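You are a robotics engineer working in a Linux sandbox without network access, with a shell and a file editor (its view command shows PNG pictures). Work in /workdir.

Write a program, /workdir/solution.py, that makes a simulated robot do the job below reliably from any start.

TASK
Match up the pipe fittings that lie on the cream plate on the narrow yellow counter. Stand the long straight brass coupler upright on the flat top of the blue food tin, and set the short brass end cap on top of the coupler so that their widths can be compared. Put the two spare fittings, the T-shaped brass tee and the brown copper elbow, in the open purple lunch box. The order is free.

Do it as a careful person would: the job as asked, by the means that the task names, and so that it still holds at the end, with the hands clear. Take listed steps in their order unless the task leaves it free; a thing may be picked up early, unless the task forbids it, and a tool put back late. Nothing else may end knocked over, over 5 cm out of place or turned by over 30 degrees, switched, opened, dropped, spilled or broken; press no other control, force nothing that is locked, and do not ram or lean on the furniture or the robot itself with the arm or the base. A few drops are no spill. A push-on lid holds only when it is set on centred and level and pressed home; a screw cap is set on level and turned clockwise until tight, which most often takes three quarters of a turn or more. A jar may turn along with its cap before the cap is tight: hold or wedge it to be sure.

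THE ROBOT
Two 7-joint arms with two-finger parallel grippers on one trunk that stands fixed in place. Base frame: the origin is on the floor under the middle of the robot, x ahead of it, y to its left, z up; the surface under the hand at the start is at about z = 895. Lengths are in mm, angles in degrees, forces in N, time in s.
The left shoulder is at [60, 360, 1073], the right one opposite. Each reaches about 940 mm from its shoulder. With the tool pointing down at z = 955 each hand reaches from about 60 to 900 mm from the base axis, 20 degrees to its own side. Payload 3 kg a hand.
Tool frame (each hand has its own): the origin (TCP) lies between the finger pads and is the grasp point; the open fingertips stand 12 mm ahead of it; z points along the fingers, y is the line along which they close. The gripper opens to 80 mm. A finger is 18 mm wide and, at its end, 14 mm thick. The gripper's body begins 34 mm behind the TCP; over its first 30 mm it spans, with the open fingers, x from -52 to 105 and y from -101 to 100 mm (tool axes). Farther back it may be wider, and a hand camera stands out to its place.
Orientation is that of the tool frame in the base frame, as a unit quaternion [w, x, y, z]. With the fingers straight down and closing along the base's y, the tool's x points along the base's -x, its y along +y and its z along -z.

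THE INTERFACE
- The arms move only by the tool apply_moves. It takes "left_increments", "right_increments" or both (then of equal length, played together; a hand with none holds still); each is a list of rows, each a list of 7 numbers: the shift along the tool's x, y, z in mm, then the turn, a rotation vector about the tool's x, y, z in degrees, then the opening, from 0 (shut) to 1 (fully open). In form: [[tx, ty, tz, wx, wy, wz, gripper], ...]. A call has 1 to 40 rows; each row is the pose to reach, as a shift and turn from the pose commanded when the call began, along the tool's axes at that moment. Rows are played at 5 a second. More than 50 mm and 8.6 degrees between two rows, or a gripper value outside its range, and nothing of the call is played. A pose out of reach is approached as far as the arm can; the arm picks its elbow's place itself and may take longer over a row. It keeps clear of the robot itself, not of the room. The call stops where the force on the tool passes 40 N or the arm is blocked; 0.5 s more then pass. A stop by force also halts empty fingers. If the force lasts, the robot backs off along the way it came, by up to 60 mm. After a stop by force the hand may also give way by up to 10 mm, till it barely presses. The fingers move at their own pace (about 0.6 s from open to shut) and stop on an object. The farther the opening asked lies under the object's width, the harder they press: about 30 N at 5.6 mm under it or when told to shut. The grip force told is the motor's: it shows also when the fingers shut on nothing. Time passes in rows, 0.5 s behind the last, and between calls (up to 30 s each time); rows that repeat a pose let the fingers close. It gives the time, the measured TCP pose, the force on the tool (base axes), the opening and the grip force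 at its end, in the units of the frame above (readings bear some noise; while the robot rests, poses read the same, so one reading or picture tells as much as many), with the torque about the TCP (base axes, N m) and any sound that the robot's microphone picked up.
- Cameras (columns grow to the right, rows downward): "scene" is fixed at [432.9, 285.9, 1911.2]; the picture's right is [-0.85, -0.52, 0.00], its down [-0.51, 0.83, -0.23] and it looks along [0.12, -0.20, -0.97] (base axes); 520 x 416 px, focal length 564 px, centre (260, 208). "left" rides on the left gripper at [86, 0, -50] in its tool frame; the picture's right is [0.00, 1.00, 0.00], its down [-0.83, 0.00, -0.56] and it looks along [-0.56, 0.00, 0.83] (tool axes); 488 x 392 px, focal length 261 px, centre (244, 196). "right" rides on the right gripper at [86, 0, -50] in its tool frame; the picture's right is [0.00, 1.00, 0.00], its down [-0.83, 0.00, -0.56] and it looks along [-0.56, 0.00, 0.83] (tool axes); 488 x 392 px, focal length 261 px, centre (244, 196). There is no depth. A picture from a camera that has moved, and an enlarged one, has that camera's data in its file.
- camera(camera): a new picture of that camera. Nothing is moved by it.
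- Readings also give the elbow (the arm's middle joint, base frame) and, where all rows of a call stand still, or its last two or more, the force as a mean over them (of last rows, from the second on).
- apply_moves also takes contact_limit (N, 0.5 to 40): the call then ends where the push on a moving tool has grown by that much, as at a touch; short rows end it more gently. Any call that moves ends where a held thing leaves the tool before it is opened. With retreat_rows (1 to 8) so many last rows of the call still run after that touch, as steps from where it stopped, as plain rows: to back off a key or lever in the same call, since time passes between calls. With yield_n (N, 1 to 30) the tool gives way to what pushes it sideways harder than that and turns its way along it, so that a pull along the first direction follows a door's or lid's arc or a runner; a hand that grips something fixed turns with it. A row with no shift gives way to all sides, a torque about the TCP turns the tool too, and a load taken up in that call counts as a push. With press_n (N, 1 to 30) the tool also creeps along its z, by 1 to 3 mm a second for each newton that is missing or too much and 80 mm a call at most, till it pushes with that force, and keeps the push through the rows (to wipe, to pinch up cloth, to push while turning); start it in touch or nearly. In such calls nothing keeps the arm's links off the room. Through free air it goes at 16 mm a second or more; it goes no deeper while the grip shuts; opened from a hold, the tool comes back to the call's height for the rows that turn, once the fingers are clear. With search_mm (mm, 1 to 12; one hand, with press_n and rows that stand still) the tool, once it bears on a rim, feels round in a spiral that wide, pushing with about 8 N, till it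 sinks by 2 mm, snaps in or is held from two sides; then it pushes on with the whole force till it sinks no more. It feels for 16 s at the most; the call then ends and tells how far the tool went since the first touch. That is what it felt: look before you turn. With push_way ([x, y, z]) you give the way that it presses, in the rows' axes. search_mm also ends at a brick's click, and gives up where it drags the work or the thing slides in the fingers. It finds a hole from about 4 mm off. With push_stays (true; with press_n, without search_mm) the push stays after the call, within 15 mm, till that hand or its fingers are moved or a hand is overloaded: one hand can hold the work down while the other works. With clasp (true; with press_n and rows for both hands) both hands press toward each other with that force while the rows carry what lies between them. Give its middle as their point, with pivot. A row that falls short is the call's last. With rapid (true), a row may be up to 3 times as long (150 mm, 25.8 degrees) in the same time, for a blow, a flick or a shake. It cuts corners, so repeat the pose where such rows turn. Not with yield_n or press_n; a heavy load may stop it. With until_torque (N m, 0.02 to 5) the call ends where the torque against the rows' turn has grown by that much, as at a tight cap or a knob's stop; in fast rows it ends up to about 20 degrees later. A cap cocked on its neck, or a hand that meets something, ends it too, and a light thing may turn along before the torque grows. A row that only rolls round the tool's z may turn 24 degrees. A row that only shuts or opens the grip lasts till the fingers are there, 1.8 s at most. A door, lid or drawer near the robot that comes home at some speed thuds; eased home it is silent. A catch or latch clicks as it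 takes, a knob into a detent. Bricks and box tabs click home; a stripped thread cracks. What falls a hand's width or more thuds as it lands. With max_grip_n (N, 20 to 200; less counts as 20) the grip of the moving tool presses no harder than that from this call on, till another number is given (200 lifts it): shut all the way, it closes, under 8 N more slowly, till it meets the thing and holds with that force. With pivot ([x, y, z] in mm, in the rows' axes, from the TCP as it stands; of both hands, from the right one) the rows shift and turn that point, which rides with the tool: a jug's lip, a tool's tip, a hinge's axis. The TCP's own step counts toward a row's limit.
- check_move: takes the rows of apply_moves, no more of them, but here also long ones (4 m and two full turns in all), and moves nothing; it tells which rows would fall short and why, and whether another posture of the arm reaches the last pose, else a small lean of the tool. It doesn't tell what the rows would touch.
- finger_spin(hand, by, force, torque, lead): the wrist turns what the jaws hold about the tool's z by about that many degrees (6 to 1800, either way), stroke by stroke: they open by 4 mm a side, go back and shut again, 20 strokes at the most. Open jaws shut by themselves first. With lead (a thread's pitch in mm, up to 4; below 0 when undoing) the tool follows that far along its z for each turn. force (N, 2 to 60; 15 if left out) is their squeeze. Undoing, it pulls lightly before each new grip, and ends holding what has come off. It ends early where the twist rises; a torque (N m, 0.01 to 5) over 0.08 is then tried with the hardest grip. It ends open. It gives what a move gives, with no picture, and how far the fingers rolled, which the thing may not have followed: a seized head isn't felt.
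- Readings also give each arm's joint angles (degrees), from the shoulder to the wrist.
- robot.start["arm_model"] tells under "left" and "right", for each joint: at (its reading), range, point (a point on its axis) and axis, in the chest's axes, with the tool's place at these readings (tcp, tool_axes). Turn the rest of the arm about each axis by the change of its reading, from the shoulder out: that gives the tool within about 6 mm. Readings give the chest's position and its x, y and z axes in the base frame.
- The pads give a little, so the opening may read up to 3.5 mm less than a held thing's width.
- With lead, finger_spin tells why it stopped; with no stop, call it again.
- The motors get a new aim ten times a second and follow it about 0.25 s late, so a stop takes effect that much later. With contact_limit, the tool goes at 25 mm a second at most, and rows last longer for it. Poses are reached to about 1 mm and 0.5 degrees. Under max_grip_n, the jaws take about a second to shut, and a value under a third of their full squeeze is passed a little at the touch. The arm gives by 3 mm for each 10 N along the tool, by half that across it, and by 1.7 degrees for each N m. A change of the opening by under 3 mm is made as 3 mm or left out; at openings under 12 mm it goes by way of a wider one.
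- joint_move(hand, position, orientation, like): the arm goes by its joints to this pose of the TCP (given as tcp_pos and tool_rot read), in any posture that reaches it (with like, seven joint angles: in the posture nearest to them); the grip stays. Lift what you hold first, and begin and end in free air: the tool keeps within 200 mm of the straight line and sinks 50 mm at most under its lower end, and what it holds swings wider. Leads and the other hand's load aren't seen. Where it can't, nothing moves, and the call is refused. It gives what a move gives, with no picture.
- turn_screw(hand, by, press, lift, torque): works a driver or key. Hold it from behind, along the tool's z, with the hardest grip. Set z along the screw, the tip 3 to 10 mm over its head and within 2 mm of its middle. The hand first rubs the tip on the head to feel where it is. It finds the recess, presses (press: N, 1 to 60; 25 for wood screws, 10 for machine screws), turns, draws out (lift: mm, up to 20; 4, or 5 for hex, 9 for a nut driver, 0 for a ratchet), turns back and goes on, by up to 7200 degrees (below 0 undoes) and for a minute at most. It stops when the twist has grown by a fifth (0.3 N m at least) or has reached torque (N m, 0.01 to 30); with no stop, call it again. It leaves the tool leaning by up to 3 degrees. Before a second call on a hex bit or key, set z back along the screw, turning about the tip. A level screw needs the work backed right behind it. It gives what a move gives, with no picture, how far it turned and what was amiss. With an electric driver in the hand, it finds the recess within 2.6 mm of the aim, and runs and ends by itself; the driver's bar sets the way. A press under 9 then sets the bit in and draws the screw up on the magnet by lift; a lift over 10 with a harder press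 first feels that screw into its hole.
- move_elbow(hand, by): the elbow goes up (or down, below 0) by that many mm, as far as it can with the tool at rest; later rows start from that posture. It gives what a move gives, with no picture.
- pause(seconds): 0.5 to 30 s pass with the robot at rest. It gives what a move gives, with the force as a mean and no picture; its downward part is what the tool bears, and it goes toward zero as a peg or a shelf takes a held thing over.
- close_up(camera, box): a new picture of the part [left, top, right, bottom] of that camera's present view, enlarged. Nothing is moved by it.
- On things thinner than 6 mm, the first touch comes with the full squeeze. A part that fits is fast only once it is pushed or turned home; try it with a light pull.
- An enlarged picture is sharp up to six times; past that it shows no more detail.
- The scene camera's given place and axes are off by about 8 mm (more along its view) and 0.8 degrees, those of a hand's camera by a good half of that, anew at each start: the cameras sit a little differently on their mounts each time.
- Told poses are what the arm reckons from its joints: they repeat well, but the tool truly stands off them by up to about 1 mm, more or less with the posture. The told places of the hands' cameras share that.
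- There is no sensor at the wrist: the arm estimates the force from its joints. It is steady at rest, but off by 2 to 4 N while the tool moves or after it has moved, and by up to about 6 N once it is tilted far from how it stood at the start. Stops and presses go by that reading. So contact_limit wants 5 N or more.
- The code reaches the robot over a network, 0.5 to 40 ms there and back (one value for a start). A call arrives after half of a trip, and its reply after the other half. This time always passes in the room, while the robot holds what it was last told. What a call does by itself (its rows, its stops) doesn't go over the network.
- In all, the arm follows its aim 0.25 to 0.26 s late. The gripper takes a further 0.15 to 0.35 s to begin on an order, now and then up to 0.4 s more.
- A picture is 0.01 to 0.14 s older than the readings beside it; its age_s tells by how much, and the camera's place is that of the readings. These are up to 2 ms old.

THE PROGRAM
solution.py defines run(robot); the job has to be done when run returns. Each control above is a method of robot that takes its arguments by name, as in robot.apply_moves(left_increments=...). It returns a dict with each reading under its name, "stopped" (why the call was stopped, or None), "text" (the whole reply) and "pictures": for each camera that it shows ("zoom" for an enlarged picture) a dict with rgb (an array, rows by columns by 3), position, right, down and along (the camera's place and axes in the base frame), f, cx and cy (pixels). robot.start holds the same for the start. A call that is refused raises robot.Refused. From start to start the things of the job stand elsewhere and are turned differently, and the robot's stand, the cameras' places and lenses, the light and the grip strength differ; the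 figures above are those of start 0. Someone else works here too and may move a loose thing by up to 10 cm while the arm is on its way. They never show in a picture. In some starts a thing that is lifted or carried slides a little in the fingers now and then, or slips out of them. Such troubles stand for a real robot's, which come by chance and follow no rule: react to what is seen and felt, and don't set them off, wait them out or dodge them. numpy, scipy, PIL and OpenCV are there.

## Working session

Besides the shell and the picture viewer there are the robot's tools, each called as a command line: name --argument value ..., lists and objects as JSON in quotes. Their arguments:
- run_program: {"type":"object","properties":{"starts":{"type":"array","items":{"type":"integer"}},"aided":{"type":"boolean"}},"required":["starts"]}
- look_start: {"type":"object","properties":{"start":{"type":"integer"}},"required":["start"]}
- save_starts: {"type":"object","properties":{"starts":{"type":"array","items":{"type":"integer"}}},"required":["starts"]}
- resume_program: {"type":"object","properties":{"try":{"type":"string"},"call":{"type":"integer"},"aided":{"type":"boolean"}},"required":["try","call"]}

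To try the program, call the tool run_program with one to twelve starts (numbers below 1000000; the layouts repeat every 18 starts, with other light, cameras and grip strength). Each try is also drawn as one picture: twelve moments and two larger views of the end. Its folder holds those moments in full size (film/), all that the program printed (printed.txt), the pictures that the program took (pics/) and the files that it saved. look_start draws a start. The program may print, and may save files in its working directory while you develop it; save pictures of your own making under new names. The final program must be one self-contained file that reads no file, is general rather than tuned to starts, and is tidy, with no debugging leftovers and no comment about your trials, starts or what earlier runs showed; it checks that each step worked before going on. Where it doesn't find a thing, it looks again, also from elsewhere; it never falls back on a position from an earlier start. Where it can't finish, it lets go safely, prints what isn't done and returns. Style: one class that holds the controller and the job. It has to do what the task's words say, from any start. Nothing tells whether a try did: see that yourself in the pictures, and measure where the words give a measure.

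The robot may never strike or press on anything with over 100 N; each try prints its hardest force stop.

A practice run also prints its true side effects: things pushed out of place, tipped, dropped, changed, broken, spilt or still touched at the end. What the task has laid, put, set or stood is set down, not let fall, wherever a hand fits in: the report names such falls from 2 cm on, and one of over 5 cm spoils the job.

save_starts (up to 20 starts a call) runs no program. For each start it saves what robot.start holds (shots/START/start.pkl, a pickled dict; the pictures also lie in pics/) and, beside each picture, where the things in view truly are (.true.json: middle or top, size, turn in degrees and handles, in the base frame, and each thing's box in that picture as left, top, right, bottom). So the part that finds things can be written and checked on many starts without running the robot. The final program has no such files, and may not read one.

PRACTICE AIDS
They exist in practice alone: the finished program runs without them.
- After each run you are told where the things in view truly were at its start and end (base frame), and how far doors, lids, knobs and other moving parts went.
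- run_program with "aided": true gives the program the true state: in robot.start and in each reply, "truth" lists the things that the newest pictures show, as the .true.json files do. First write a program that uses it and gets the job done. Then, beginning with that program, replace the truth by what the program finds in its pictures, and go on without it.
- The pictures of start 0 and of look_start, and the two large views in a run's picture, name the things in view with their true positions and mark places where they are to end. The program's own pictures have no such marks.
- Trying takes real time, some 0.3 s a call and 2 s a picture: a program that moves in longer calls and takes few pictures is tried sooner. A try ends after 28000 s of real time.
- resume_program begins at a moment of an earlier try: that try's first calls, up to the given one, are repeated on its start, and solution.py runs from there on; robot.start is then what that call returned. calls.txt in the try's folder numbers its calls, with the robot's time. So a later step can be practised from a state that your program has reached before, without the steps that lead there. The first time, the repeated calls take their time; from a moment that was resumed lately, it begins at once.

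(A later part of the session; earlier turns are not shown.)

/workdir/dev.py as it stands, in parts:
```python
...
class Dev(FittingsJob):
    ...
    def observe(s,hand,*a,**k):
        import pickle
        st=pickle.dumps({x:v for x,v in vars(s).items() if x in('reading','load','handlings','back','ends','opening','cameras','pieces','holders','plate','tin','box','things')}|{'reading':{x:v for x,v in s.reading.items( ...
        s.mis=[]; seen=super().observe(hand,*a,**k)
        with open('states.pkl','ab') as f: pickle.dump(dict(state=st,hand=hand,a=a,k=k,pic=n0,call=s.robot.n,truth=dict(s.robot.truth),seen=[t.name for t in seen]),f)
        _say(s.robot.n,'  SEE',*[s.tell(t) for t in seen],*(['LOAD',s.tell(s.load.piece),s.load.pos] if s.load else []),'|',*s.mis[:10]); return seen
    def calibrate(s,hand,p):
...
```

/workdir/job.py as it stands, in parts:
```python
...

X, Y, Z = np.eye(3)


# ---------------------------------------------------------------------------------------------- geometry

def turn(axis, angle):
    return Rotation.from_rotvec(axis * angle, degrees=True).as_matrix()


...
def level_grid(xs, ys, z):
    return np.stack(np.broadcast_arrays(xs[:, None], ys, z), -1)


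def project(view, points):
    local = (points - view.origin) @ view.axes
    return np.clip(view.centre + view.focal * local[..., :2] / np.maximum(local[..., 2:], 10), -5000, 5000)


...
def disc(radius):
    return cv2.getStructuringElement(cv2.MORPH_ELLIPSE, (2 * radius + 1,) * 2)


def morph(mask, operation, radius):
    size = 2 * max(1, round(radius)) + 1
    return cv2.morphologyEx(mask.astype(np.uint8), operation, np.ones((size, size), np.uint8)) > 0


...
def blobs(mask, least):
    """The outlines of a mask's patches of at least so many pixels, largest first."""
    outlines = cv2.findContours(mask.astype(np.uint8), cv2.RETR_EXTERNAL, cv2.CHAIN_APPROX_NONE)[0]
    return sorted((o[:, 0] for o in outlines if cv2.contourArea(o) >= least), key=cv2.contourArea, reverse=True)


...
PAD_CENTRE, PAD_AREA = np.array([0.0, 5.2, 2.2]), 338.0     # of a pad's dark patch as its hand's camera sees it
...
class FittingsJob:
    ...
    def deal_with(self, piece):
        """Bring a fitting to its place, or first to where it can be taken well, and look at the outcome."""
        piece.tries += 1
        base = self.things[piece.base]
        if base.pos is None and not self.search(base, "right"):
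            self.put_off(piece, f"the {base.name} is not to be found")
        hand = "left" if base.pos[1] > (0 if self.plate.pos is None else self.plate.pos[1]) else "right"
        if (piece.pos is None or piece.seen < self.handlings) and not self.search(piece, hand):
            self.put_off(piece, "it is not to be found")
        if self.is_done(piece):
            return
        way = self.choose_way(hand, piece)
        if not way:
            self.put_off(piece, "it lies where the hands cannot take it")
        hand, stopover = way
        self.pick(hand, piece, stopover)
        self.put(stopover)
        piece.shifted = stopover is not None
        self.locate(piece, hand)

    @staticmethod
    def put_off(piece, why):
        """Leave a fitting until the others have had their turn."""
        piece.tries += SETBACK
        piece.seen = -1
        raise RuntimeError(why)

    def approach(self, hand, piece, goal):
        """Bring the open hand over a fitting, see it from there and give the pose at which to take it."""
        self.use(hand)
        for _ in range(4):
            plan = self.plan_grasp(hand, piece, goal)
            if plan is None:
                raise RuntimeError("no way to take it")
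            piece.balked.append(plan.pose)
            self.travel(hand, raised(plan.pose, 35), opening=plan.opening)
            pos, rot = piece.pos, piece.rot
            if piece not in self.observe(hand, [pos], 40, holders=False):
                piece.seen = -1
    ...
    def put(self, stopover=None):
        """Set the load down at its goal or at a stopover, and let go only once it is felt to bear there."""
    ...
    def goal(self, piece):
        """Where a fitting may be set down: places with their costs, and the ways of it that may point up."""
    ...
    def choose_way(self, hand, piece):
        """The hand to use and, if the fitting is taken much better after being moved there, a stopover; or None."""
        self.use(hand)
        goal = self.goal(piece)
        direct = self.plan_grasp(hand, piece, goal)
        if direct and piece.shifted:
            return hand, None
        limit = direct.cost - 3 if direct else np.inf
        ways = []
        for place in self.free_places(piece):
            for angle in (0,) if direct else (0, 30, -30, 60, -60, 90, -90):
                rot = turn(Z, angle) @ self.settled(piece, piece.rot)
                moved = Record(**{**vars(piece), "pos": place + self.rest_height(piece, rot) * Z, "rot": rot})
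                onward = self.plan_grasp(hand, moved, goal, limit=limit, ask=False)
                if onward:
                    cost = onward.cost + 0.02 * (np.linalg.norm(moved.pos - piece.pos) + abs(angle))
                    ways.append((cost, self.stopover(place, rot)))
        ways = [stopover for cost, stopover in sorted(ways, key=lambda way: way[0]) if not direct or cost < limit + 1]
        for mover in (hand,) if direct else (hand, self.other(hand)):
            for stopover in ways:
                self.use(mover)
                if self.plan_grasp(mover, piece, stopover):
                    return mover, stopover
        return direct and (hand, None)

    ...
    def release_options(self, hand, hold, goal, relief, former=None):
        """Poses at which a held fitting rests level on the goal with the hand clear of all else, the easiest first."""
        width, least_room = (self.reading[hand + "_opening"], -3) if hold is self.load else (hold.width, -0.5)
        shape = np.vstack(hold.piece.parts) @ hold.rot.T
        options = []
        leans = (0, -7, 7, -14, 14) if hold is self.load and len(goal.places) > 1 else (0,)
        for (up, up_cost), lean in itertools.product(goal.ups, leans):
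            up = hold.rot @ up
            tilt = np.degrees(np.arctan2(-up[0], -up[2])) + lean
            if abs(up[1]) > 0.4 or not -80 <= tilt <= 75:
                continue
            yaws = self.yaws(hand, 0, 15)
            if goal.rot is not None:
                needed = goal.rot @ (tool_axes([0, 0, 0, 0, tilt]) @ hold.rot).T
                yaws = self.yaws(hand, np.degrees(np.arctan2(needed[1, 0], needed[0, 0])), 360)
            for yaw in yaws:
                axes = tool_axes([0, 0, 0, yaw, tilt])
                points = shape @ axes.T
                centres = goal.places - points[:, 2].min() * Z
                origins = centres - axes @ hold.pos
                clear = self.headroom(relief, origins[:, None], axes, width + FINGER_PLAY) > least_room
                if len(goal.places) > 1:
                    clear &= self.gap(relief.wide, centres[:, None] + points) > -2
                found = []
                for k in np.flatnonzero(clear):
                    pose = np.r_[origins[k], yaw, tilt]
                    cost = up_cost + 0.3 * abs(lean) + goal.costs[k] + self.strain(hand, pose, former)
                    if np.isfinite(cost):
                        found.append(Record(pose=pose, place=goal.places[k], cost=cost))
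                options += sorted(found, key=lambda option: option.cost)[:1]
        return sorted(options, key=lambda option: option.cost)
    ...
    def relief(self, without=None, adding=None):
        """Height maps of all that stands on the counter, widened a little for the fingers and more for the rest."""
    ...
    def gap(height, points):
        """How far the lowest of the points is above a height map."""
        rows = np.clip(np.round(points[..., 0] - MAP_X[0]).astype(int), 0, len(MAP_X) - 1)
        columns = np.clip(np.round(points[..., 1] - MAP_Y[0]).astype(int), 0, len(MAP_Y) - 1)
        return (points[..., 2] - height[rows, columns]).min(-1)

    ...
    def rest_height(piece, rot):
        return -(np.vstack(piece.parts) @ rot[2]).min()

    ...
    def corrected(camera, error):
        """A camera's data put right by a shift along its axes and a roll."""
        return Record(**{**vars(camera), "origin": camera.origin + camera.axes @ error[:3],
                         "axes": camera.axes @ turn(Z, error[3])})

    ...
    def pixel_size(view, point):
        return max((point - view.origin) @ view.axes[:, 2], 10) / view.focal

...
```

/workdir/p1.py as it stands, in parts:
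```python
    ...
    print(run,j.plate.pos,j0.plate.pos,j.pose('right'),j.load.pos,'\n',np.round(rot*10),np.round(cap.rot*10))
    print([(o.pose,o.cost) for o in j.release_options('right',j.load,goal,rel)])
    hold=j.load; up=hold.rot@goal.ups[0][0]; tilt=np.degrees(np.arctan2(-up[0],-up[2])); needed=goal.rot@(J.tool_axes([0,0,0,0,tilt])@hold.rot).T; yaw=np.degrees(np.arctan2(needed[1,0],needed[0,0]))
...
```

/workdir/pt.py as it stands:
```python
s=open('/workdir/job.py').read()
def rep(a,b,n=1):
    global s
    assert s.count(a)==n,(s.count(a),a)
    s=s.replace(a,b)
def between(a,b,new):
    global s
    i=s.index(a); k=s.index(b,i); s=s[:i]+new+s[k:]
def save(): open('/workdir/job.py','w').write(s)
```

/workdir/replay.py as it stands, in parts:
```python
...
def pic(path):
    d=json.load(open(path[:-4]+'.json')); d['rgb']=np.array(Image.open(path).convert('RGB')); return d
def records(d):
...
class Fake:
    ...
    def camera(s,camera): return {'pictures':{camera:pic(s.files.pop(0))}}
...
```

```bash
cd /workdir && cat > p.py <<'EOF'
from pt import *
rep('''        self.put(stopover)
        piece.shifted''','''        self.put(stopover and self.loosened(stopover))
        piece.shifted''')
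rep('''    @staticmethod
    def stopover(place, rot):
        return Record(places=place[None], costs=np.zeros(1), ups=[(rot[2], 0)], rot=rot, hover=6)
''','''    @staticmethod
    def stopover(place, rot):
        """A goal on level ground, at which a fitting is to lie turned just so."""
        return Record(places=place[None], costs=np.zeros(1), ups=[(rot[2], 0)], rot=rot, hover=6)

    @staticmethod
    def loosened(stopover):
        """A stopover with spare places round it, since a fitting never sits in the hand quite as planned."""
        aside = level_grid(np.arange(-6, 7, 3), np.arange(-6, 7, 3), 0).reshape(-1, 3)
        return altered(stopover, places=stopover.places + aside, costs=0.4 * np.linalg.norm(aside, axis=1))
''')
rep('''Record(**{**vars(piece), "pos": place + self.rest_height(piece, rot) * Z, "rot": rot})''','''altered(piece, pos=place + self.rest_height(piece, rot) * Z, rot=rot)''')
rep('''        return Record(**{**vars(camera), "origin": camera.origin + camera.axes @ error[:3],
                         "axes": camera.axes @ turn(Z, error[3])})''','''        return altered(camera, origin=camera.origin + camera.axes @ error[:3], axes=camera.axes @ turn(Z, error[3]))''')
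rep('''X, Y, Z = np.eye(3)

''','''X, Y, Z = np.eye(3)


def altered(record, **changes):
    return Record(**{**vars(record), **changes})

''')
rep('''        leans = (0, -7, 7, -14, 14) if hold is self.load and len(goal.places) > 1 else (0,)
''','''        roomy = goal.rot is None and len(goal.places) > 1
        leans = (0, -7, 7, -14, 14) if roomy and hold is self.load else (0,)
''')
rep('''self.gap(relief.wide, centres[:, None] + points) > -2''','''self.gap(relief.wide if roomy else relief.near, centres[:, None] + points) > -2''')
save()
EOF
python3 p.py; sed -i "s/print(\[(o.pose,o.cost) for o in j.release_options('right',j.load,goal,rel)\])/print([(o.pose,o.cost) for o in j.release_options('right',j.load,j.loosened(goal),rel)])/" p1.py; python3 p1.py | grep array;  sed -i 's/\*\[s.tell(t) for t in seen\],/*[s.tell(t) for t in seen if not (s.load and s.load.piece is t)],/' dev.py;  cat job.py dev.py > solution.py
```

```text
[(array([686.6,  62.8, 922.7, -30.2,   6.8]), np.float64(1.6776743881115395))]
[(array([609. ,  79.8, 924.2, -30.2,   0.8]), np.float64(1.8092421436424897))]
```

run_program --starts '[54,55,56,57,58,59,60,61,62,63,64,65]' --aided true

```text
start 54: the program ran to its end; ended at 172 s after 225 calls; force stops 0; side effects: none; picture: runs/016_start54/film.png
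truly, at the start (base frame, mm): pipe coupler middle [715.0, 90.0, 921.0], turned 0.0 degrees; food tin middle [642.0, -164.0, 945.0], turned 24.0 degrees; pipe cap middle [635.0, 90.0, 909.0], turned 2.0 degrees; pipe tee middle [648.0, 22.0, 911.0], turned 0.0 degrees; lunch box middle [636.0, 416.0, 920.0], turned 93.0 degrees; pipe elbow middle [711.0, 20.0, 909.0], turned 0.0 degrees; right hutch door middle [815.0, -368.0, 1199.0], slid to 0.0 (shut 0.0, open 500.0); left hutch door middle [826.0, 197.0, 1199.0], slid to 0.0 (shut 0.0, open 500.0); enamel plate middle [674.0, 50.0, 907.0], turned 0.0 degrees
truly, at the end (base frame, mm): pipe coupler middle [644.0, -163.0, 1016.0], turned -30.0 degrees; food tin middle [642.0, -164.0, 945.0], turned 24.0 degrees; pipe cap middle [643.0, -162.0, 1046.0], turned 30.0 degrees; pipe tee middle [671.0, 419.0, 910.0], turned -45.0 degrees; lunch box middle [637.0, 416.0, 920.0], turned 93.0 degrees; pipe elbow middle [600.0, 414.0, 909.0], turned 0.0 degrees; right hutch door middle [815.0, -368.0, 1199.0], slid to 0.0 (shut 0.0, open 500.0); water carboy middle [674.0, -565.0, 1110.0], turned -75.0 degrees; left hutch door middle [826.0, 197.0, 1199.0], slid to 0.0 (shut 0.0, open 500.0); enamel plate middle [674.0, 49.0, 907.0], turned 0.0 degrees; dish paste tub middle [755.0, 562.0, 968.0], turned -70.0 degrees
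truly, parts that move: right hutch door slides from 0 (shut) to 500 (open) mm: 0 at the start, 0 to 0 on the way, 0 at the end; left hutch door slides from 0 (shut) to 500 (open) mm: 0 at the start, 0 to 0 on the way, 0 at the end; counter drawer slides from 0 (shut) to 312 (open) mm: 45 at the start, 45 to 45 on the way, 45 at the end
Done: the coupler stands on the tin with the cap on it; the tee and the elbow are in the box.
calls 225 time 172.2

start 55: the program ran to its end; ended at 178 s after 228 calls; force stops 0; side effects: none; picture: runs/016_start55/film.png
truly, at the start (base frame, mm): pipe coupler middle [715.0, -10.0, 921.0], turned 0.0 degrees; food tin middle [736.0, -274.0, 945.0], turned 135.0 degrees; pipe cap middle [635.0, -10.0, 909.0], turned 2.0 degrees; pipe tee middle [648.0, -78.0, 911.0], turned 0.0 degrees; lunch box middle [682.0, 259.0, 919.0], turned -20.0 degrees; pipe elbow middle [711.0, -80.0, 909.0], turned 0.0 degrees; left hutch door middle [826.0, 97.0, 1199.0], slid to 0.0 (shut 0.0, open 500.0); dish paste tub middle [755.0, 462.0, 968.0], turned -70.0 degrees; dish soap bottle middle [835.0, 488.0, 1026.0], turned 0.0 degrees; right hutch door middle [815.0, -468.0, 1199.0], slid to 0.0 (shut 0.0, open 500.0); enamel plate middle [674.0, -50.0, 907.0], turned 0.0 degrees
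truly, at the end (base frame, mm): pipe coupler middle [737.0, -274.0, 1016.0], turned 30.0 degrees; food tin middle [736.0, -274.0, 945.0], turned 135.0 degrees; pipe cap middle [736.0, -274.0, 1046.0], turned 30.0 degrees; pipe tee middle [670.0, 225.0, 910.0], turned 30.0 degrees; lunch box middle [682.0, 259.0, 919.0], turned -20.0 degrees; pipe elbow middle [689.0, 280.0, 908.0], turned 1.0 degrees; right hutch door middle [815.0, -468.0, 1199.0], slid to 0.0 (shut 0.0, open 500.0); dish paste tub middle [755.0, 462.0, 968.0], turned -70.0 degrees; left hutch door middle [826.0, 97.0, 1199.0], slid to 0.0 (shut 0.0, open 500.0); water carboy middle [674.0, -665.0, 1110.0], turned -75.0 degrees; enamel plate middle [675.0, -50.0, 907.0], turned 0.0 degrees; dish soap bottle middle [835.0, 488.0, 1026.0], turned 0.0 degrees
truly, parts that move: left hutch door slides from 0 (shut) to 500 (open) mm: 0 at the start, 0 to 0 on the way, 0 at the end; right hutch door slides from 0 (shut) to 500 (open) mm: 0 at the start, 0 to 0 on the way, 0 at the end; counter drawer slides from 0 (shut) to 312 (open) mm: 45 at the start, 45 to 45 on the way, 45 at the end
Done: the coupler stands on the tin with the cap on it; the tee and the elbow are in the box.
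calls 228 time 177.5

start 56: the program ran to its end; ended at 327 s after 416 calls; force stops 0; side effects: none; picture: runs/016_start56/film.png
truly, at the start (base frame, mm): pipe coupler middle [715.0, -10.0, 921.0], turned 0.0 degrees; food tin middle [635.0, -362.0, 945.0], turned -2.0 degrees; pipe cap middle [635.0, -10.0, 909.0], turned 2.0 degrees; pipe tee middle [648.0, -78.0, 911.0], turned 0.0 degrees; lunch box middle [689.0, 287.0, 919.0], turned -85.0 degrees; pipe elbow middle [711.0, -80.0, 909.0], turned 0.0 degrees; left hutch door middle [826.0, 97.0, 1199.0], slid to 0.0 (shut 0.0, open 500.0); right hutch door middle [815.0, -468.0, 1199.0], slid to 0.0 (shut 0.0, open 500.0); enamel plate middle [674.0, -50.0, 907.0], turned 0.0 degrees; water carboy middle [674.0, -665.0, 1110.0], turned -75.0 degrees; shelf cloth middle [851.0, -174.0, 1506.0], its own corners [[786.0, -235.0, 1438.0], [957.0, -241.0, 1521.0], [964.0, -120.0, 1521.0], [790.0, -116.0, 1443.0]], 80% lying open; dish paste tub middle [755.0, 462.0, 968.0], turned -70.0 degrees
truly, at the end (base frame, mm): pipe coupler middle [636.0, -362.0, 1016.0], turned 30.0 degrees; food tin middle [635.0, -362.0, 945.0], turned -2.0 degrees; pipe cap middle [634.0, -362.0, 1046.0], turned 30.0 degrees; pipe tee middle [651.0, -78.0, 911.0], turned -1.0 degrees; lunch box middle [689.0, 287.0, 919.0], turned -85.0 degrees; pipe elbow middle [700.0, -34.0, 909.0], turned 14.0 degrees; right hutch door middle [815.0, -468.0, 1199.0], slid to 0.0 (shut 0.0, open 500.0); dish paste tub middle [755.0, 462.0, 968.0], turned -70.0 degrees; left hutch door middle [826.0, 97.0, 1199.0], slid to 0.0 (shut 0.0, open 500.0); water carboy middle [674.0, -665.0, 1110.0], turned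 -75.0 degrees; enamel plate middle [674.0, -49.0, 907.0], turned 2.0 degrees; dish soap bottle middle [835.0, 488.0, 1026.0], turned 0.0 degrees
truly, parts that move: left hutch door slides from 0 (shut) to 500 (open) mm: 0 at the start, 0 to 0 on the way, 0 at the end; right hutch door slides from 0 (shut) to 500 (open) mm: 0 at the start, 0 to 0 on the way, 0 at the end; counter drawer slides from 0 (shut) to 312 (open) mm: 45 at the start, 45 to 45 on the way, 45 at the end
The left camera could not be calibrated; its data are taken as given.
tee: the fingers did not come round it
tee: the fingers did not come round it
tee: it does not stay in one place
tee: it does not stay in one place
elbow: the fingers did not close on it squarely
elbow: the fingers did not close on it squarely
elbow: the fingers did not close on it squarely
elbow: no way to set it down
tee: it does not stay in one place
tee: it does not stay in one place
tee: it is no longer where it was
tee: the fingers did not come round it
elbow: no way to take it
elbow: it lies where the hands cannot take it
tee: the fingers did not come round it
tee: the fingers did not come round it
tee: the fingers did not come round it
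tee: the fingers did not close on it squarely
elbow: it lies where the hands cannot take it
Not done: the tee is not in the box.
Not done: the elbow is not in the box.
calls 416 time 327.1

start 57: the program ran to its end; ended at 178 s after 230 calls; force stops 0; side effects: none; picture: runs/016_start57/film.png
truly, at the start (base frame, mm): pipe coupler middle [765.0, -10.0, 921.0], turned 0.0 degrees; food tin middle [739.0, -266.0, 945.0], turned 13.0 degrees; pipe cap middle [685.0, -10.0, 909.0], turned 2.0 degrees; pipe tee middle [698.0, -78.0, 911.0], turned 0.0 degrees; lunch box middle [690.0, 222.0, 919.0], turned -17.0 degrees; pipe elbow middle [761.0, -80.0, 909.0], turned 0.0 degrees; left hutch door middle [876.0, 97.0, 1199.0], slid to 0.0 (shut 0.0, open 500.0); enamel plate middle [724.0, -50.0, 907.0], turned 0.0 degrees
truly, at the end (base frame, mm): pipe coupler middle [740.0, -267.0, 1016.0], turned 30.0 degrees; food tin middle [739.0, -266.0, 945.0], turned 13.0 degrees; pipe cap middle [739.0, -267.0, 1046.0], turned 30.0 degrees; pipe tee middle [698.0, 249.0, 910.0], turned 0.0 degrees; lunch box middle [690.0, 222.0, 919.0], turned -17.0 degrees; pipe elbow middle [679.0, 187.0, 908.0], turned 30.0 degrees; right hutch door middle [865.0, -468.0, 1199.0], slid to 0.0 (shut 0.0, open 500.0); dish paste tub middle [805.0, 462.0, 968.0], turned -70.0 degrees; left hutch door middle [876.0, 97.0, 1199.0], slid to 0.0 (shut 0.0, open 500.0)
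truly, parts that move: left hutch door slides from 0 (shut) to 500 (open) mm: 0 at the start, 0 to 0 on the way, 0 at the end; right hutch door slides from 0 (shut) to 500 (open) mm: 0 at the start, 0 to 0 on the way, 0 at the end; counter drawer slides from 0 (shut) to 312 (open) mm: 45 at the start, 45 to 45 on the way, 45 at the end
Done: the coupler stands on the tin with the cap on it; the tee and the elbow are in the box.
calls 230 time 178.1

start 58: the program ran to its end; ended at 172 s after 227 calls; force stops 0; side effects: none; picture: runs/016_start58/film.png
truly, at the start (base frame, mm): pipe coupler middle [715.0, -10.0, 921.0], turned 0.0 degrees; food tin middle [663.0, -381.0, 945.0], turned 123.0 degrees; pipe cap middle [635.0, -10.0, 909.0], turned 2.0 degrees; pipe tee middle [648.0, -78.0, 911.0], turned 0.0 degrees; lunch box middle [658.0, 279.0, 919.0], turned -37.0 degrees; pipe elbow middle [711.0, -80.0, 909.0], turned 0.0 degrees; left hutch door middle [826.0, 97.0, 1199.0], slid to 0.0 (shut 0.0, open 500.0); right hutch door middle [815.0, -468.0, 1199.0], slid to 0.0 (shut 0.0, open 500.0); dish paste tub middle [755.0, 462.0, 968.0], turned -70.0 degrees; dish soap bottle middle [835.0, 488.0, 1026.0], turned 0.0 degrees; shelf cloth middle [851.0, -174.0, 1506.0], its own corners [[786.0, -235.0, 1438.0], [957.0, -241.0, 1521.0], [964.0, -120.0, 1521.0], [790.0, -116.0, 1443.0]], 80% lying open; water carboy middle [674.0, -665.0, 1110.0], turned -75.0 degrees; enamel plate middle [674.0, -50.0, 907.0], turned 0.0 degrees
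truly, at the end (base frame, mm): pipe coupler middle [664.0, -381.0, 1016.0], turned 31.0 degrees; food tin middle [663.0, -381.0, 945.0], turned 124.0 degrees; pipe cap middle [663.0, -381.0, 1046.0], turned -30.0 degrees; pipe tee middle [637.0, 251.0, 910.0], turned 15.0 degrees; lunch box middle [658.0, 279.0, 919.0], turned -38.0 degrees; pipe elbow middle [674.0, 301.0, 908.0], turned 1.0 degrees; right hutch door middle [815.0, -468.0, 1199.0], slid to 0.0 (shut 0.0, open 500.0); dish paste tub middle [755.0, 462.0, 968.0], turned -70.0 degrees; left hutch door middle [826.0, 97.0, 1199.0], slid to 0.0 (shut 0.0, open 500.0); water carboy middle [674.0, -665.0, 1110.0], turned -75.0 degrees; enamel plate middle [674.0, -50.0, 907.0], turned 0.0 degrees; dish soap bottle middle [835.0, 488.0, 1026.0], turned 0.0 degrees
truly, parts that move: left hutch door slides from 0 (shut) to 500 (open) mm: 0 at the start, 0 to 0 on the way, 0 at the end; right hutch door slides from 0 (shut) to 500 (open) mm: 0 at the start, 0 to 0 on the way, 0 at the end; counter drawer slides from 0 (shut) to 312 (open) mm: 45 at the start, 45 to 45 on the way, 45 at the end
Done: the coupler stands on the tin with the cap on it; the tee and the elbow are in the box.
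calls 227 time 172.4

start 59: the program ran to its end; ended at 167 s after 226 calls; force stops 0; side effects: none; picture: runs/016_start59/film.png
truly, at the start (base frame, mm): pipe coupler middle [715.0, -10.0, 921.0], turned 0.0 degrees; food tin middle [601.0, -301.0, 945.0], turned 52.0 degrees; pipe cap middle [635.0, -10.0, 909.0], turned 2.0 degrees; pipe tee middle [648.0, -78.0, 911.0], turned 0.0 degrees; lunch box middle [657.0, 253.0, 919.0], turned 151.0 degrees; pipe elbow middle [711.0, -80.0, 909.0], turned 0.0 degrees; left hutch door middle [826.0, 97.0, 1199.0], slid to 0.0 (shut 0.0, open 500.0); right hutch door middle [815.0, -468.0, 1199.0], slid to 0.0 (shut 0.0, open 500.0); enamel plate middle [674.0, -50.0, 907.0], turned 0.0 degrees; dish paste tub middle [755.0, 462.0, 968.0], turned -70.0 degrees
truly, at the end (base frame, mm): pipe coupler middle [601.0, -301.0, 1016.0], turned -30.0 degrees; food tin middle [601.0, -301.0, 945.0], turned 52.0 degrees; pipe cap middle [599.0, -301.0, 1046.0], turned 30.0 degrees; pipe tee middle [672.0, 282.0, 910.0], turned 15.0 degrees; lunch box middle [657.0, 253.0, 919.0], turned 151.0 degrees; pipe elbow middle [638.0, 221.0, 908.0], turned 15.0 degrees; right hutch door middle [815.0, -468.0, 1199.0], slid to 0.0 (shut 0.0, open 500.0); dish paste tub middle [755.0, 462.0, 968.0], turned -70.0 degrees; left hutch door middle [826.0, 97.0, 1199.0], slid to 0.0 (shut 0.0, open 500.0); water carboy middle [674.0, -665.0, 1110.0], turned -75.0 degrees; enamel plate middle [675.0, -50.0, 907.0], turned 0.0 degrees; dish soap bottle middle [835.0, 488.0, 1026.0], turned 0.0 degrees
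truly, parts that move: left hutch door slides from 0 (shut) to 500 (open) mm: 0 at the start, 0 to 0 on the way, 0 at the end; right hutch door slides from 0 (shut) to 500 (open) mm: 0 at the start, 0 to 0 on the way, 0 at the end; counter drawer slides from 0 (shut) to 312 (open) mm: 45 at the start, 45 to 45 on the way, 45 at the end
Done: the coupler stands on the tin with the cap on it; the tee and the elbow are in the box.
calls 226 time 166.5

start 60: the program ran to its end; ended at 178 s after 228 calls; force stops 0; side effects: none; picture: runs/016_start60/film.png
truly, at the start (base frame, mm): pipe coupler middle [665.0, 90.0, 921.0], turned 0.0 degrees; food tin middle [693.0, -203.0, 945.0], turned 87.0 degrees; pipe cap middle [585.0, 90.0, 909.0], turned 2.0 degrees; pipe tee middle [598.0, 22.0, 911.0], turned 0.0 degrees; lunch box middle [633.0, 386.0, 919.0], turned -178.0 degrees; pipe elbow middle [661.0, 20.0, 909.0], turned 0.0 degrees; left hutch door middle [776.0, 197.0, 1199.0], slid to 0.0 (shut 0.0, open 500.0); right hutch door middle [765.0, -368.0, 1199.0], slid to 0.0 (shut 0.0, open 500.0); shelf cloth middle [801.0, -74.0, 1506.0], its own corners [[736.0, -135.0, 1438.0], [907.0, -141.0, 1521.0], [914.0, -20.0, 1521.0], [740.0, -16.0, 1443.0]], 80% lying open; enamel plate middle [624.0, 50.0, 907.0], turned 0.0 degrees; dish paste tub middle [705.0, 562.0, 968.0], turned -70.0 degrees; rolled apron middle [856.0, -86.0, 1546.0], turned 3.0 degrees; dish soap bottle middle [785.0, 588.0, 1026.0], turned 0.0 degrees
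truly, at the end (base frame, mm): pipe coupler middle [694.0, -203.0, 1016.0], turned 30.0 degrees; food tin middle [693.0, -203.0, 945.0], turned 87.0 degrees; pipe cap middle [693.0, -203.0, 1046.0], turned 30.0 degrees; pipe tee middle [634.0, 358.0, 910.0], turned -15.0 degrees; lunch box middle [633.0, 386.0, 919.0], turned -179.0 degrees; pipe elbow middle [632.0, 422.0, 908.0], turned -30.0 degrees; right hutch door middle [765.0, -368.0, 1199.0], slid to 0.0 (shut 0.0, open 500.0); left hutch door middle [776.0, 197.0, 1199.0], slid to 0.0 (shut 0.0, open 500.0); water carboy middle [624.0, -565.0, 1110.0], turned -75.0 degrees; dish paste tub middle [705.0, 562.0, 968.0], turned -70.0 degrees; enamel plate middle [624.0, 50.0, 907.0], turned 0.0 degrees
truly, parts that move: left hutch door slides from 0 (shut) to 500 (open) mm: 0 at the start, 0 to 0 on the way, 0 at the end; right hutch door slides from 0 (shut) to 500 (open) mm: 0 at the start, 0 to 0 on the way, 0 at the end; counter drawer slides from 0 (shut) to 312 (open) mm: 45 at the start, 45 to 45 on the way, 45 at the end
Done: the coupler stands on the tin with the cap on it; the tee and the elbow are in the box.
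calls 228 time 178.3

start 61: the program ran to its end; ended at 174 s after 233 calls; force stops 0; side effects: none; picture: runs/016_start61/film.png
truly, at the start (base frame, mm): pipe coupler middle [715.0, 40.0, 921.0], turned 0.0 degrees; food tin middle [590.0, -171.0, 946.0], turned 89.0 degrees; pipe cap middle [635.0, 40.0, 909.0], turned 2.0 degrees; pipe tee middle [648.0, -28.0, 911.0], turned 0.0 degrees; lunch box middle [698.0, 281.0, 919.0], turned 173.0 degrees; pipe elbow middle [711.0, -30.0, 909.0], turned 0.0 degrees; left hutch door middle [826.0, 147.0, 1199.0], slid to 0.0 (shut 0.0, open 500.0); right hutch door middle [815.0, -418.0, 1199.0], slid to 0.0 (shut 0.0, open 500.0); enamel plate middle [674.0, 0.0, 907.0], turned 0.0 degrees; dish paste tub middle [755.0, 512.0, 968.0], turned -70.0 degrees; dish soap bottle middle [835.0, 538.0, 1026.0], turned 0.0 degrees; water carboy middle [674.0, -615.0, 1110.0], turned -75.0 degrees; shelf cloth middle [851.0, -124.0, 1506.0], its own corners [[786.0, -185.0, 1438.0], [957.0, -191.0, 1521.0], [964.0, -70.0, 1521.0], [790.0, -66.0, 1443.0]], 80% lying open
truly, at the end (base frame, mm): pipe coupler middle [592.0, -171.0, 1017.0], turned -30.0 degrees; food tin middle [590.0, -171.0, 946.0], turned 89.0 degrees; pipe cap middle [592.0, -170.0, 1047.0], turned 30.0 degrees; pipe tee middle [709.0, 304.0, 910.0], turned 0.0 degrees; lunch box middle [698.0, 281.0, 919.0], turned 173.0 degrees; pipe elbow middle [686.0, 246.0, 908.0], turned 30.0 degrees; right hutch door middle [815.0, -418.0, 1199.0], slid to 0.0 (shut 0.0, open 500.0); left hutch door middle [826.0, 147.0, 1199.0], slid to 0.0 (shut 0.0, open 500.0); water carboy middle [674.0, -615.0, 1110.0], turned -75.0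 degrees; dish paste tub middle [755.0, 512.0, 968.0], turned -70.0 degrees
truly, parts that move: left hutch door slides from 0 (shut) to 500 (open) mm: 0 at the start, 0 to 0 on the way, 0 at the end; right hutch door slides from 0 (shut) to 500 (open) mm: 0 at the start, 0 to 0 on the way, 0 at the end; counter drawer slides from 0 (shut) to 312 (open) mm: 45 at the start, 45 to 45 on the way, 45 at the end
Done: the coupler stands on the tin with the cap on it; the tee and the elbow are in the box.
calls 233 time 173.9

start 62: the program ran to its end; ended at 175 s after 232 calls; force stops 0; side effects: none; picture: runs/016_start62/film.png
truly, at the start (base frame, mm): pipe coupler middle [665.0, 40.0, 921.0], turned 0.0 degrees; food tin middle [633.0, -226.0, 945.0], turned 179.0 degrees; pipe cap middle [585.0, 40.0, 909.0], turned 2.0 degrees; pipe tee middle [598.0, -28.0, 911.0], turned 0.0 degrees; lunch box middle [604.0, 245.0, 919.0], turned 154.0 degrees; pipe elbow middle [661.0, -30.0, 909.0], turned 0.0 degrees; left hutch door middle [776.0, 147.0, 1199.0], slid to 0.0 (shut 0.0, open 500.0); right hutch door middle [765.0, -418.0, 1199.0], slid to 0.0 (shut 0.0, open 500.0); shelf cloth middle [801.0, -124.0, 1506.0], its own corners [[736.0, -185.0, 1438.0], [907.0, -191.0, 1521.0], [914.0, -70.0, 1521.0], [740.0, -66.0, 1443.0]], 80% lying open; dish paste tub middle [705.0, 512.0, 968.0], turned -70.0 degrees; enamel plate middle [624.0, 0.0, 907.0], turned 0.0 degrees; rolled apron middle [856.0, -136.0, 1546.0], turned 3.0 degrees; dish soap bottle middle [785.0, 538.0, 1026.0], turned 0.0 degrees; processor dial middle [784.0, 168.0, 1595.0], turned to 0.0 degrees (shut 0.0, open 70.0); water carboy middle [624.0, -615.0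, 1110.0], turned -75.0 degrees
truly, at the end (base frame, mm): pipe coupler middle [634.0, -226.0, 1016.0], turned -30.0 degrees; food tin middle [633.0, -226.0, 945.0], turned 179.0 degrees; pipe cap middle [633.0, -225.0, 1046.0], turned 30.0 degrees; pipe tee middle [591.0, 218.0, 910.0], turned 30.0 degrees; lunch box middle [604.0, 245.0, 919.0], turned 154.0 degrees; pipe elbow middle [617.0, 275.0, 908.0], turned 30.0 degrees; right hutch door middle [765.0, -418.0, 1199.0], slid to 0.0 (shut 0.0, open 500.0); left hutch door middle [776.0, 147.0, 1199.0], slid to 0.0 (shut 0.0, open 500.0); water carboy middle [624.0, -615.0, 1110.0], turned -75.0 degrees; dish paste tub middle [705.0, 512.0, 968.0], turned -70.0 degrees; dish soap bottle middle [785.0, 538.0, 1026.0], turned 0.0 degrees
truly, parts that move: left hutch door slides from 0 (shut) to 500 (open) mm: 0 at the start, 0 to 0 on the way, 0 at the end; right hutch door slides from 0 (shut) to 500 (open) mm: 0 at the start, 0 to 0 on the way, 0 at the end; processor dial turns from 0 (shut) to 70 (open) degrees: 0 at the start, 0 to 0 on the way, 0 at the end; counter drawer slides from 0 (shut) to 312 (open) mm: 45 at the start, 45 to 45 on the way, 45 at the end
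Done: the coupler stands on the tin with the cap on it; the tee and the elbow are in the box.
calls 232 time 174.8

start 63: the program ran to its end; ended at 165 s after 223 calls; force stops 0; side effects: none; picture: runs/016_start63/film.png
truly, at the start (base frame, mm): pipe coupler middle [715.0, 40.0, 921.0], turned 0.0 degrees; food tin middle [708.0, -269.0, 945.0], turned 121.0 degrees; pipe cap middle [635.0, 40.0, 909.0], turned 2.0 degrees; pipe tee middle [648.0, -28.0, 911.0], turned 0.0 degrees; lunch box middle [654.0, 298.0, 919.0], turned 37.0 degrees; pipe elbow middle [711.0, -30.0, 909.0], turned 0.0 degrees; right hutch door middle [815.0, -418.0, 1199.0], slid to 0.0 (shut 0.0, open 500.0); left hutch door middle [826.0, 147.0, 1199.0], slid to 0.0 (shut 0.0, open 500.0); dish paste tub middle [755.0, 512.0, 968.0], turned -70.0 degrees; shelf cloth middle [851.0, -124.0, 1506.0], its own corners [[786.0, -185.0, 1438.0], [957.0, -191.0, 1521.0], [964.0, -70.0, 1521.0], [790.0, -66.0, 1443.0]], 80% lying open; dish soap bottle middle [835.0, 538.0, 1026.0], turned 0.0 degrees; enamel plate middle [674.0, 0.0, 907.0], turned 0.0 degrees; rolled apron middle [906.0, -136.0, 1546.0], turned 3.0 degrees; water carboy middle [674.0, -615.0, 1110.0], turned -75.0 degrees
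truly, at the end (base frame, mm): pipe coupler middle [708.0, -268.0, 1016.0], turned -31.0 degrees; food tin middle [708.0, -269.0, 945.0], turned 121.0 degrees; pipe cap middle [707.0, -269.0, 1046.0], turned 30.0 degrees; pipe tee middle [673.0, 272.0, 910.0], turned -15.0 degrees; lunch box middle [654.0, 298.0, 919.0], turned 37.0 degrees; pipe elbow middle [631.0, 326.0, 908.0], turned 1.0 degrees; right hutch door middle [815.0, -418.0, 1199.0], slid to 0.0 (shut 0.0, open 500.0); left hutch door middle [826.0, 147.0, 1199.0], slid to 0.0 (shut 0.0, open 500.0); water carboy middle [674.0, -615.0, 1110.0], turned -75.0 degrees; dish paste tub middle [755.0, 512.0, 968.0], turned -70.0 degrees
truly, parts that move: right hutch door slides from 0 (shut) to 500 (open) mm: 0 at the start, 0 to 0 on the way, 0 at the end; left hutch door slides from 0 (shut) to 500 (open) mm: 0 at the start, 0 to 0 on the way, 0 at the end; counter drawer slides from 0 (shut) to 312 (open) mm: 45 at the start, 45 to 45 on the way, 45 at the end
Done: the coupler stands on the tin with the cap on it; the tee and the elbow are in the box.
calls 223 time 165.5

start 64: the program ran to its end; ended at 180 s after 227 calls; force stops 0; side effects: none; picture: runs/016_start64/film.png
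truly, at the start (base frame, mm): pipe coupler middle [715.0, 90.0, 921.0], turned 0.0 degrees; food tin middle [739.0, -140.0, 945.0], turned 54.0 degrees; pipe cap middle [635.0, 90.0, 909.0], turned 2.0 degrees; pipe tee middle [648.0, 22.0, 911.0], turned 0.0 degrees; lunch box middle [658.0, 341.0, 920.0], turned 58.0 degrees; pipe elbow middle [711.0, 20.0, 909.0], turned 0.0 degrees; right hutch door middle [815.0, -368.0, 1199.0], slid to 0.0 (shut 0.0, open 500.0); left hutch door middle [826.0, 197.0, 1199.0], slid to 0.0 (shut 0.0, open 500.0); shelf cloth middle [851.0, -74.0, 1506.0], its own corners [[786.0, -135.0, 1438.0], [957.0, -141.0, 1521.0], [964.0, -20.0, 1521.0], [790.0, -16.0, 1443.0]], 80% lying open; enamel plate middle [674.0, 50.0, 907.0], turned 0.0 degrees; water carboy middle [674.0, -565.0, 1110.0], turned -75.0 degrees; dish paste tub middle [755.0, 562.0, 968.0], turned -70.0 degrees
truly, at the end (base frame, mm): pipe coupler middle [739.0, -140.0, 1016.0], turned -29.0 degrees; food tin middle [739.0, -140.0, 945.0], turned 54.0 degrees; pipe cap middle [739.0, -140.0, 1046.0], turned -30.0 degrees; pipe tee middle [688.0, 322.0, 910.0], turned 15.0 degrees; lunch box middle [658.0, 341.0, 919.0], turned 58.0 degrees; pipe elbow middle [628.0, 359.0, 909.0], turned 16.0 degrees; right hutch door middle [815.0, -368.0, 1199.0], slid to 0.0 (shut 0.0, open 500.0); water carboy middle [674.0, -565.0, 1110.0], turned -75.0 degrees; left hutch door middle [826.0, 197.0, 1199.0], slid to 0.0 (shut 0.0, open 500.0); enamel plate middle [674.0, 50.0, 907.0], turned 0.0 degrees; dish paste tub middle [755.0, 562.0, 968.0], turned -70.0 degrees
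truly, parts that move: right hutch door slides from 0 (shut) to 500 (open) mm: 0 at the start, 0 to 0 on the way, 0 at the end; left hutch door slides from 0 (shut) to 500 (open) mm: 0 at the start, 0 to 0 on the way, 0 at the end; counter drawer slides from 0 (shut) to 312 (open) mm: 45 at the start, 45 to 45 on the way, 45 at the end
Done: the coupler stands on the tin with the cap on it; the tee and the elbow are in the box.
calls 227 time 179.6

start 65: the program ran to its end; ended at 170 s after 225 calls; force stops 0; side effects: none; picture: runs/016_start65/film.png
truly, at the start (base frame, mm): pipe coupler middle [715.0, 40.0, 921.0], turned 0.0 degrees; food tin middle [690.0, -324.0, 945.0], turned 145.0 degrees; pipe cap middle [635.0, 40.0, 909.0], turned 2.0 degrees; pipe tee middle [648.0, -28.0, 911.0], turned 0.0 degrees; lunch box middle [649.0, 218.0, 920.0], turned -77.0 degrees; pipe elbow middle [711.0, -30.0, 909.0], turned 0.0 degrees; right hutch door middle [815.0, -418.0, 1199.0], slid to 0.0 (shut 0.0, open 500.0); enamel plate middle [674.0, 0.0, 907.0], turned 0.0 degrees; left hutch door middle [826.0, 147.0, 1199.0], slid to 0.0 (shut 0.0, open 500.0); water carboy middle [674.0, -615.0, 1110.0], turned -75.0 degrees; shelf cloth middle [851.0, -124.0, 1506.0], its own corners [[786.0, -185.0, 1438.0], [957.0, -191.0, 1521.0], [964.0, -70.0, 1521.0], [790.0, -66.0, 1443.0]], 80% lying open
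truly, at the end (base frame, mm): pipe coupler middle [690.0, -324.0, 1016.0], turned -30.0 degrees; food tin middle [690.0, -324.0, 945.0], turned 145.0 degrees; pipe cap middle [689.0, -324.0, 1046.0], turned 30.0 degrees; pipe tee middle [682.0, 226.0, 910.0], turned -30.0 degrees; lunch box middle [649.0, 218.0, 920.0], turned -77.0 degrees; pipe elbow middle [614.0, 210.0, 909.0], turned -30.0 degrees; right hutch door middle [815.0, -418.0, 1199.0], slid to 0.0 (shut 0.0, open 500.0); left hutch door middle [826.0, 147.0, 1199.0], slid to 0.0 (shut 0.0, open 500.0); water carboy middle [674.0, -615.0, 1110.0], turned -75.0 degrees; dish paste tub middle [755.0, 512.0, 968.0], turned -70.0 degrees
truly, parts that move: right hutch door slides from 0 (shut) to 500 (open) mm: 0 at the start, 0 to 0 on the way, 0 at the end; left hutch door slides from 0 (shut) to 500 (open) mm: 0 at the start, 0 to 0 on the way, 0 at the end; counter drawer slides from 0 (shut) to 312 (open) mm: 45 at the start, 45 to 45 on the way, 45 at the end
Done: the coupler stands on the tin with the cap on it; the tee and the elbow are in the box.
calls 225 time 170.0
```

```bash
cd /workdir && python3 ev.py 016 4; head -20 runs/016_start56/log.txt | cut -c1-250; ls runs/016_start56/pics | head -12; cat callpic.py; python3 - <<'EOF'
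import cv2,glob,numpy as np
fs=sorted(glob.glob('/workdir/runs/016_start56/pics/*left.png'))[:3]; print(fs)
ims=[cv2.imread(f) for f in fs]
cv2.imwrite('/workdir/pics/z.png',np.vstack([np.hstack(ims[:2]),np.hstack([ims[2],np.max(ims,axis=0)])]))
EOF
```

```text
016_start54 cour capr> capr teel> teel elbl> elbl
016_start55 cour capr> capr teel> teel elbl> elbl
016_start56 cour capr> capr teel teel teel teel elbl elbl> elbl> elbl> teel teel teel> teel> elbl elbX teel> teel> teel> teel> elbX
     cal left False [0. 0. 0. 0.]
     err tee [-5.7 -7.5 12.6] @105
     err elbow [-2.5 -7.7 10.4] @105
     err tee [-2.6 -6.3 13.8] @111
016_start57 cour capr> capr teel> teel elbl> elbl
016_start58 cour capr> capr teel> teel elbl> elbl
     slide cap [0.7 0.1 4.7] @88
016_start59 cour capr> capr teel> teel elbl> elbl
016_start60 cour capr> capr teel> teel elbl> elbl
     slide cap [ 0.6 -0.6  2.7] @90
016_start61 cour capr> capr teel> teel elbl> elbl
     slide cap [-0.1  0.1  4.2] @87
016_start62 cour capr> capr teel> teel elbl> elbl
016_start63 cour capr> capr teel> teel elbl> elbl
016_start64 cour capr> capr teel> teel elbl> elbl
     err tee [ 6.2 -1.3 -0.2] @221
016_start65 cour capr> capr teel> teel elbl> elbl
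STEP survey
1 1.4 r 4 [ 480.4 -309.9 1199.6   -0.1   15.1] op 80.0 0.0 F [1.6, -2.1, 0.0]   
2 2.8 l 4 [ 479.7  190.7 1199.2    0.    15.1] op 80.0 0.1 F [-0.6, 0.7, 1.6]   
4 4.2 l 4 [ 480.2  309.8 1200.4   -0.    14.9] op 80.0 0.1 F [0.1, 0.3, -0.6]   
cal left False [0. 0. 0. 0.]
counter 792.0 {1: inf, -1: inf} plate:None tin:None box[702.5 277.2 899. ]e[13.5 -9.8]
7 5.7 r 4 [ 479.8 -190.1 1200.3    0.3   14.8] op 80.0 0.0 F [0.4, -1.8, -1.0]   
9 7.1 r 4 [ 478.9 -309.9 1200.2    0.2   15.1] op 80.0 0.1 F [0.9, 0.2, -0.9]   
cal right True [-0.4  0.4  3.4  0.1]
counter 774.0 {1: inf, -1: inf} plate[668.3 -55.4 900. ]e[-5.7 -5.4] tin[ 632.6 -361.9  995. ]e[-2.4  0.1] box[702.5 277.2 899. ]e[13.5 -9.8]
12 9.8 r 10 [ 609.8  -55.7 1090.2   -0.1   12.1] op 80.0 0.0 F [1.1, -1.3, -1.2]   
14   SEE plate[672.2 -49.9 900. ]e[-1.8  0.1] elbow[708.7 -79.7 908.7]t1e[-2.3  0.3 -0.3] cap[634.1 -10.3 907.5]t1e[-0.9 -0.3 -1.5] tee[647.  -78.  909.8]t0e[-1.   0.  -1.2] coupler[712.6 -10.  920.8]t1e[-2.4 -0.  -0.2] | cou0.66 cou0.60 cou0.98 cou0
counter 776.0 {1: np.float64(441.9), -1: np.float64(581.3061015857857)} plate[672.2 -49.9 900. ]e[-1.8  0.1] tin[ 632.6 -361.9  995. ]e[-2.4  0.1] box[702.5 277.2 899. ]e[13.5 -9.8]
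STEP coupler
WAY coupler right None 0.7s
20 14.7 r 6 [712.3 -10.4 965.8 -30.7  11.8] op 35.6 0.1 F [-0.3, -0.6, 0.7]   
21   SEE coupler[714.   -9.  921.4]t0e[-1.   1.   0.4] | cou0.02
22 15.5 r 1 [712.9  -8.2 962.4 -30.1  12.3] op 35.6 0.2 F [0.4, -1.4, 0.5]   
23 17.4 r 7 [712.9  -8.3 932.  -30.2  11.9] op 35.6 0.0 F [-0.4, -0.7, 0.6] 8  
24   SEE coupler[714.7  -9.  921. ]t0e[-0.3  1.   0. ] | cou0.03
000_left.json
000_left.png
000_right.json
000_right.png
000_scene.json
000_scene.png
003_left.json
003_left.png
005_left.json
005_left.png
006_left.json
006_left.png
import sys,glob,os
def pics(d):
    calls=[l.split() for l in open(d+'/calls.txt') if l[0].isdigit()]
    ns=[int(c[0]) for c in calls if c[3] in('camera','close_up')]
    fs=[f for f in sorted(glob.glob(d+'/pics/*.png'),key=lambda f:int(os.path.basename(f).split('_')[0])) if not os.path.basename(f).startswith('000')]
    return ns,fs
if __name__=='__main__':
    ns,fs=pics('runs/'+sys.argv[1])
    assert len(ns)==len(fs),(len(ns),len(fs))
    m=dict(zip(ns,fs)); print(*[m[int(n)] for n in sys.argv[2:]])
['/workdir/runs/016_start56/pics/000_left.png', '/workdir/runs/016_start56/pics/003_left.png', '/workdir/runs/016_start56/pics/005_left.png']
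```

View /workdir/pics/z.png

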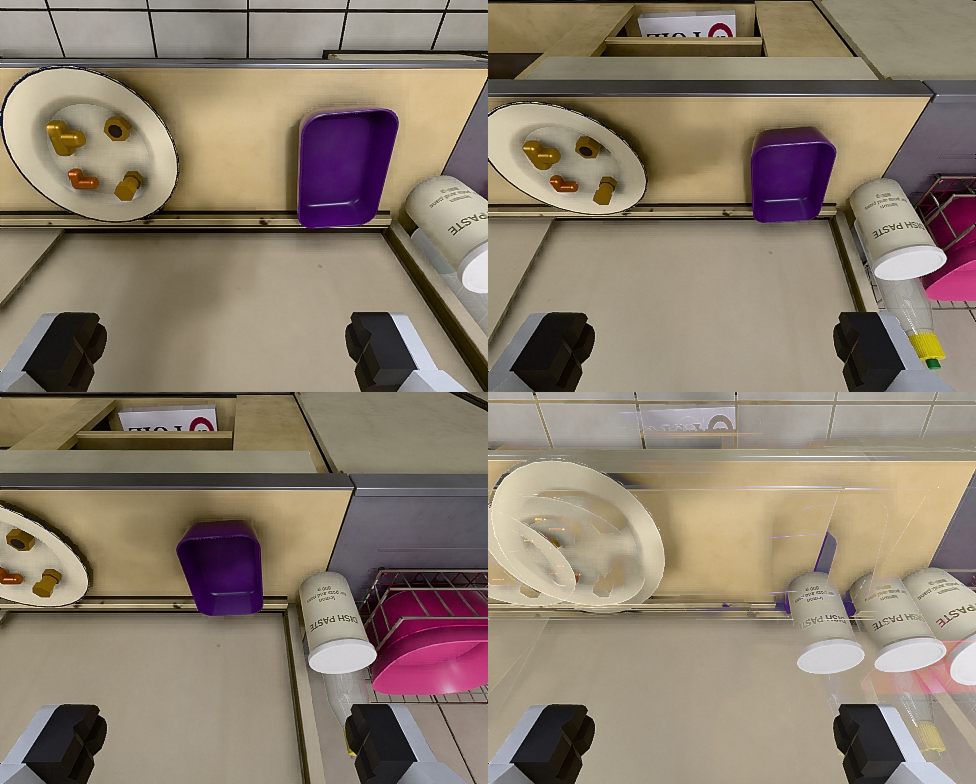

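```bash
cd /workdir && cat > exp/cal.py <<'EOF'
import sys; sys.path.insert(0,'/workdir')
from replay import *
from job import *
def cal(d,hand):
    R=records(d) if os.path.exists(d+'/states.pkl') else None
    camera=pickle.loads(R[0]['state'])['cameras'][hand]
    pictures=[pic(f)['rgb'] for f in sorted(glob.glob(f'{d}/pics/*_{hand}.png'))[:3]]
    pictures=[pictures[0]]+[cv2.GaussianBlur(p.astype(np.float32),(0,0),0.8) for p in pictures[1:]]
    bright = np.max(pictures, axis=(0, 3)).astype(np.float32)
    pads = (PAD_CENTRE + 40 * Y) * np.array([[1, -1, 1], [1, 1, 1]])
    pixels, areas, ims = [], [], []
    for corner in np.maximum(project(camera, pads).astype(int) - [55, 62], 0):
        patch = cv2.resize(bright[corner[1]:corner[1] + 124, corner[0]:corner[0] + 110], None, fx=3, fy=3)
        low, high = np.percentile(patch, [6, 55])
        dark = morph(patch < low + 0.42 * (high - low), cv2.MORPH_CLOSE, 2).astype(np.uint8)
        dark = cv2.morphologyEx(dark, cv2.MORPH_OPEN, disc(10))
        found = blobs(dark, 1000)
        moments = cv2.moments(found[0])
        pixels.append(corner + (np.array([moments["m10"], moments["m01"]]) / moments["m00"] + 0.5) / 3)
        areas.append(moments["m00"] / 9)
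        im=cv2.cvtColor(patch.clip(0,255).astype(np.uint8),cv2.COLOR_GRAY2BGR); cv2.drawContours(im,[found[0]],-1,(0,0,255),1); ims.append(im)
    F=J.FittingsJob
    error = least_squares(lambda e: (project(F.corrected(camera, e), pads) - pixels).ravel(), np.zeros(4)).x
    areas = np.array(areas) * (F.pixel_size(F.corrected(camera, error), pads[0])) ** 2
    return error,areas/PAD_AREA,camera.focal,ims
if __name__=='__main__':
    E=[];A=[]
    for d in sorted(glob.glob('/workdir/runs/01[2-9]_*')+glob.glob('/workdir/runs/0[2-9]*_*')):
        if not os.path.exists(d+'/states.pkl'): continue
        for h in ('left','right'):
            e,a,f,ims=cal(d,h); E.append(e); A.append(a)
            if abs(a-1).max()>0.09 or abs(e[:3]).max()>9 or abs(e[3])>1: print(d[-11:],h,e.round(1),(a*100).round(),f)
            if d.endswith('016_start56') and h=='left': cv2.imwrite('/workdir/pics/z.png',np.hstack(ims))
    print(len(E),np.std(E,0).round(2).tolist(),np.mean(E,0).round(2).tolist(),np.mean(A).round(3),np.std(A).round(3))
EOF
python3 exp/cal.py
```

```text
012_start33 left [7.  0.4 2.  0.2] [110.  95.] 261.2
012_start38 right [ 3.9 -2.4  7.6 -0. ] [109. 103.] 261.2
012_start40 right [-0.6  6.2 -9.7  0.2] [96. 96.] 261.2
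012_start41 right [-5.9 -1.2  1.1 -0.1] [ 97. 110.] 261.2
/013_start6 right [ 7.4 -4.5  2.5  0.1] [110.  94.] 261.2
015_start47 left [-5.1 -1.7  5.3  0.1] [103. 110.] 261.2
015_start53 right [ 1.   1.  15.3 -0.5] [102. 108.] 261.2
016_start54 right [ 5.8 -2.8  3.1  0.2] [110.  99.] 261.2
016_start55 left [ 1.3  4.5 12.3 -0.8] [108. 108.] 261.2
016_start56 left [ 4.2 -3.4 12.5 -0.5] [70. 94.] 261.2
016_start60 left [  0.5   2.2 -10.7   0. ] [96. 96.] 261.2
016_start60 right [ 1.8 -5.  -9.2  0.4] [98. 96.] 261.2
94 [2.68, 2.79, 5.06, 0.32] [-0.05, -0.31, -0.1, 0.03] 1.009 0.043
```

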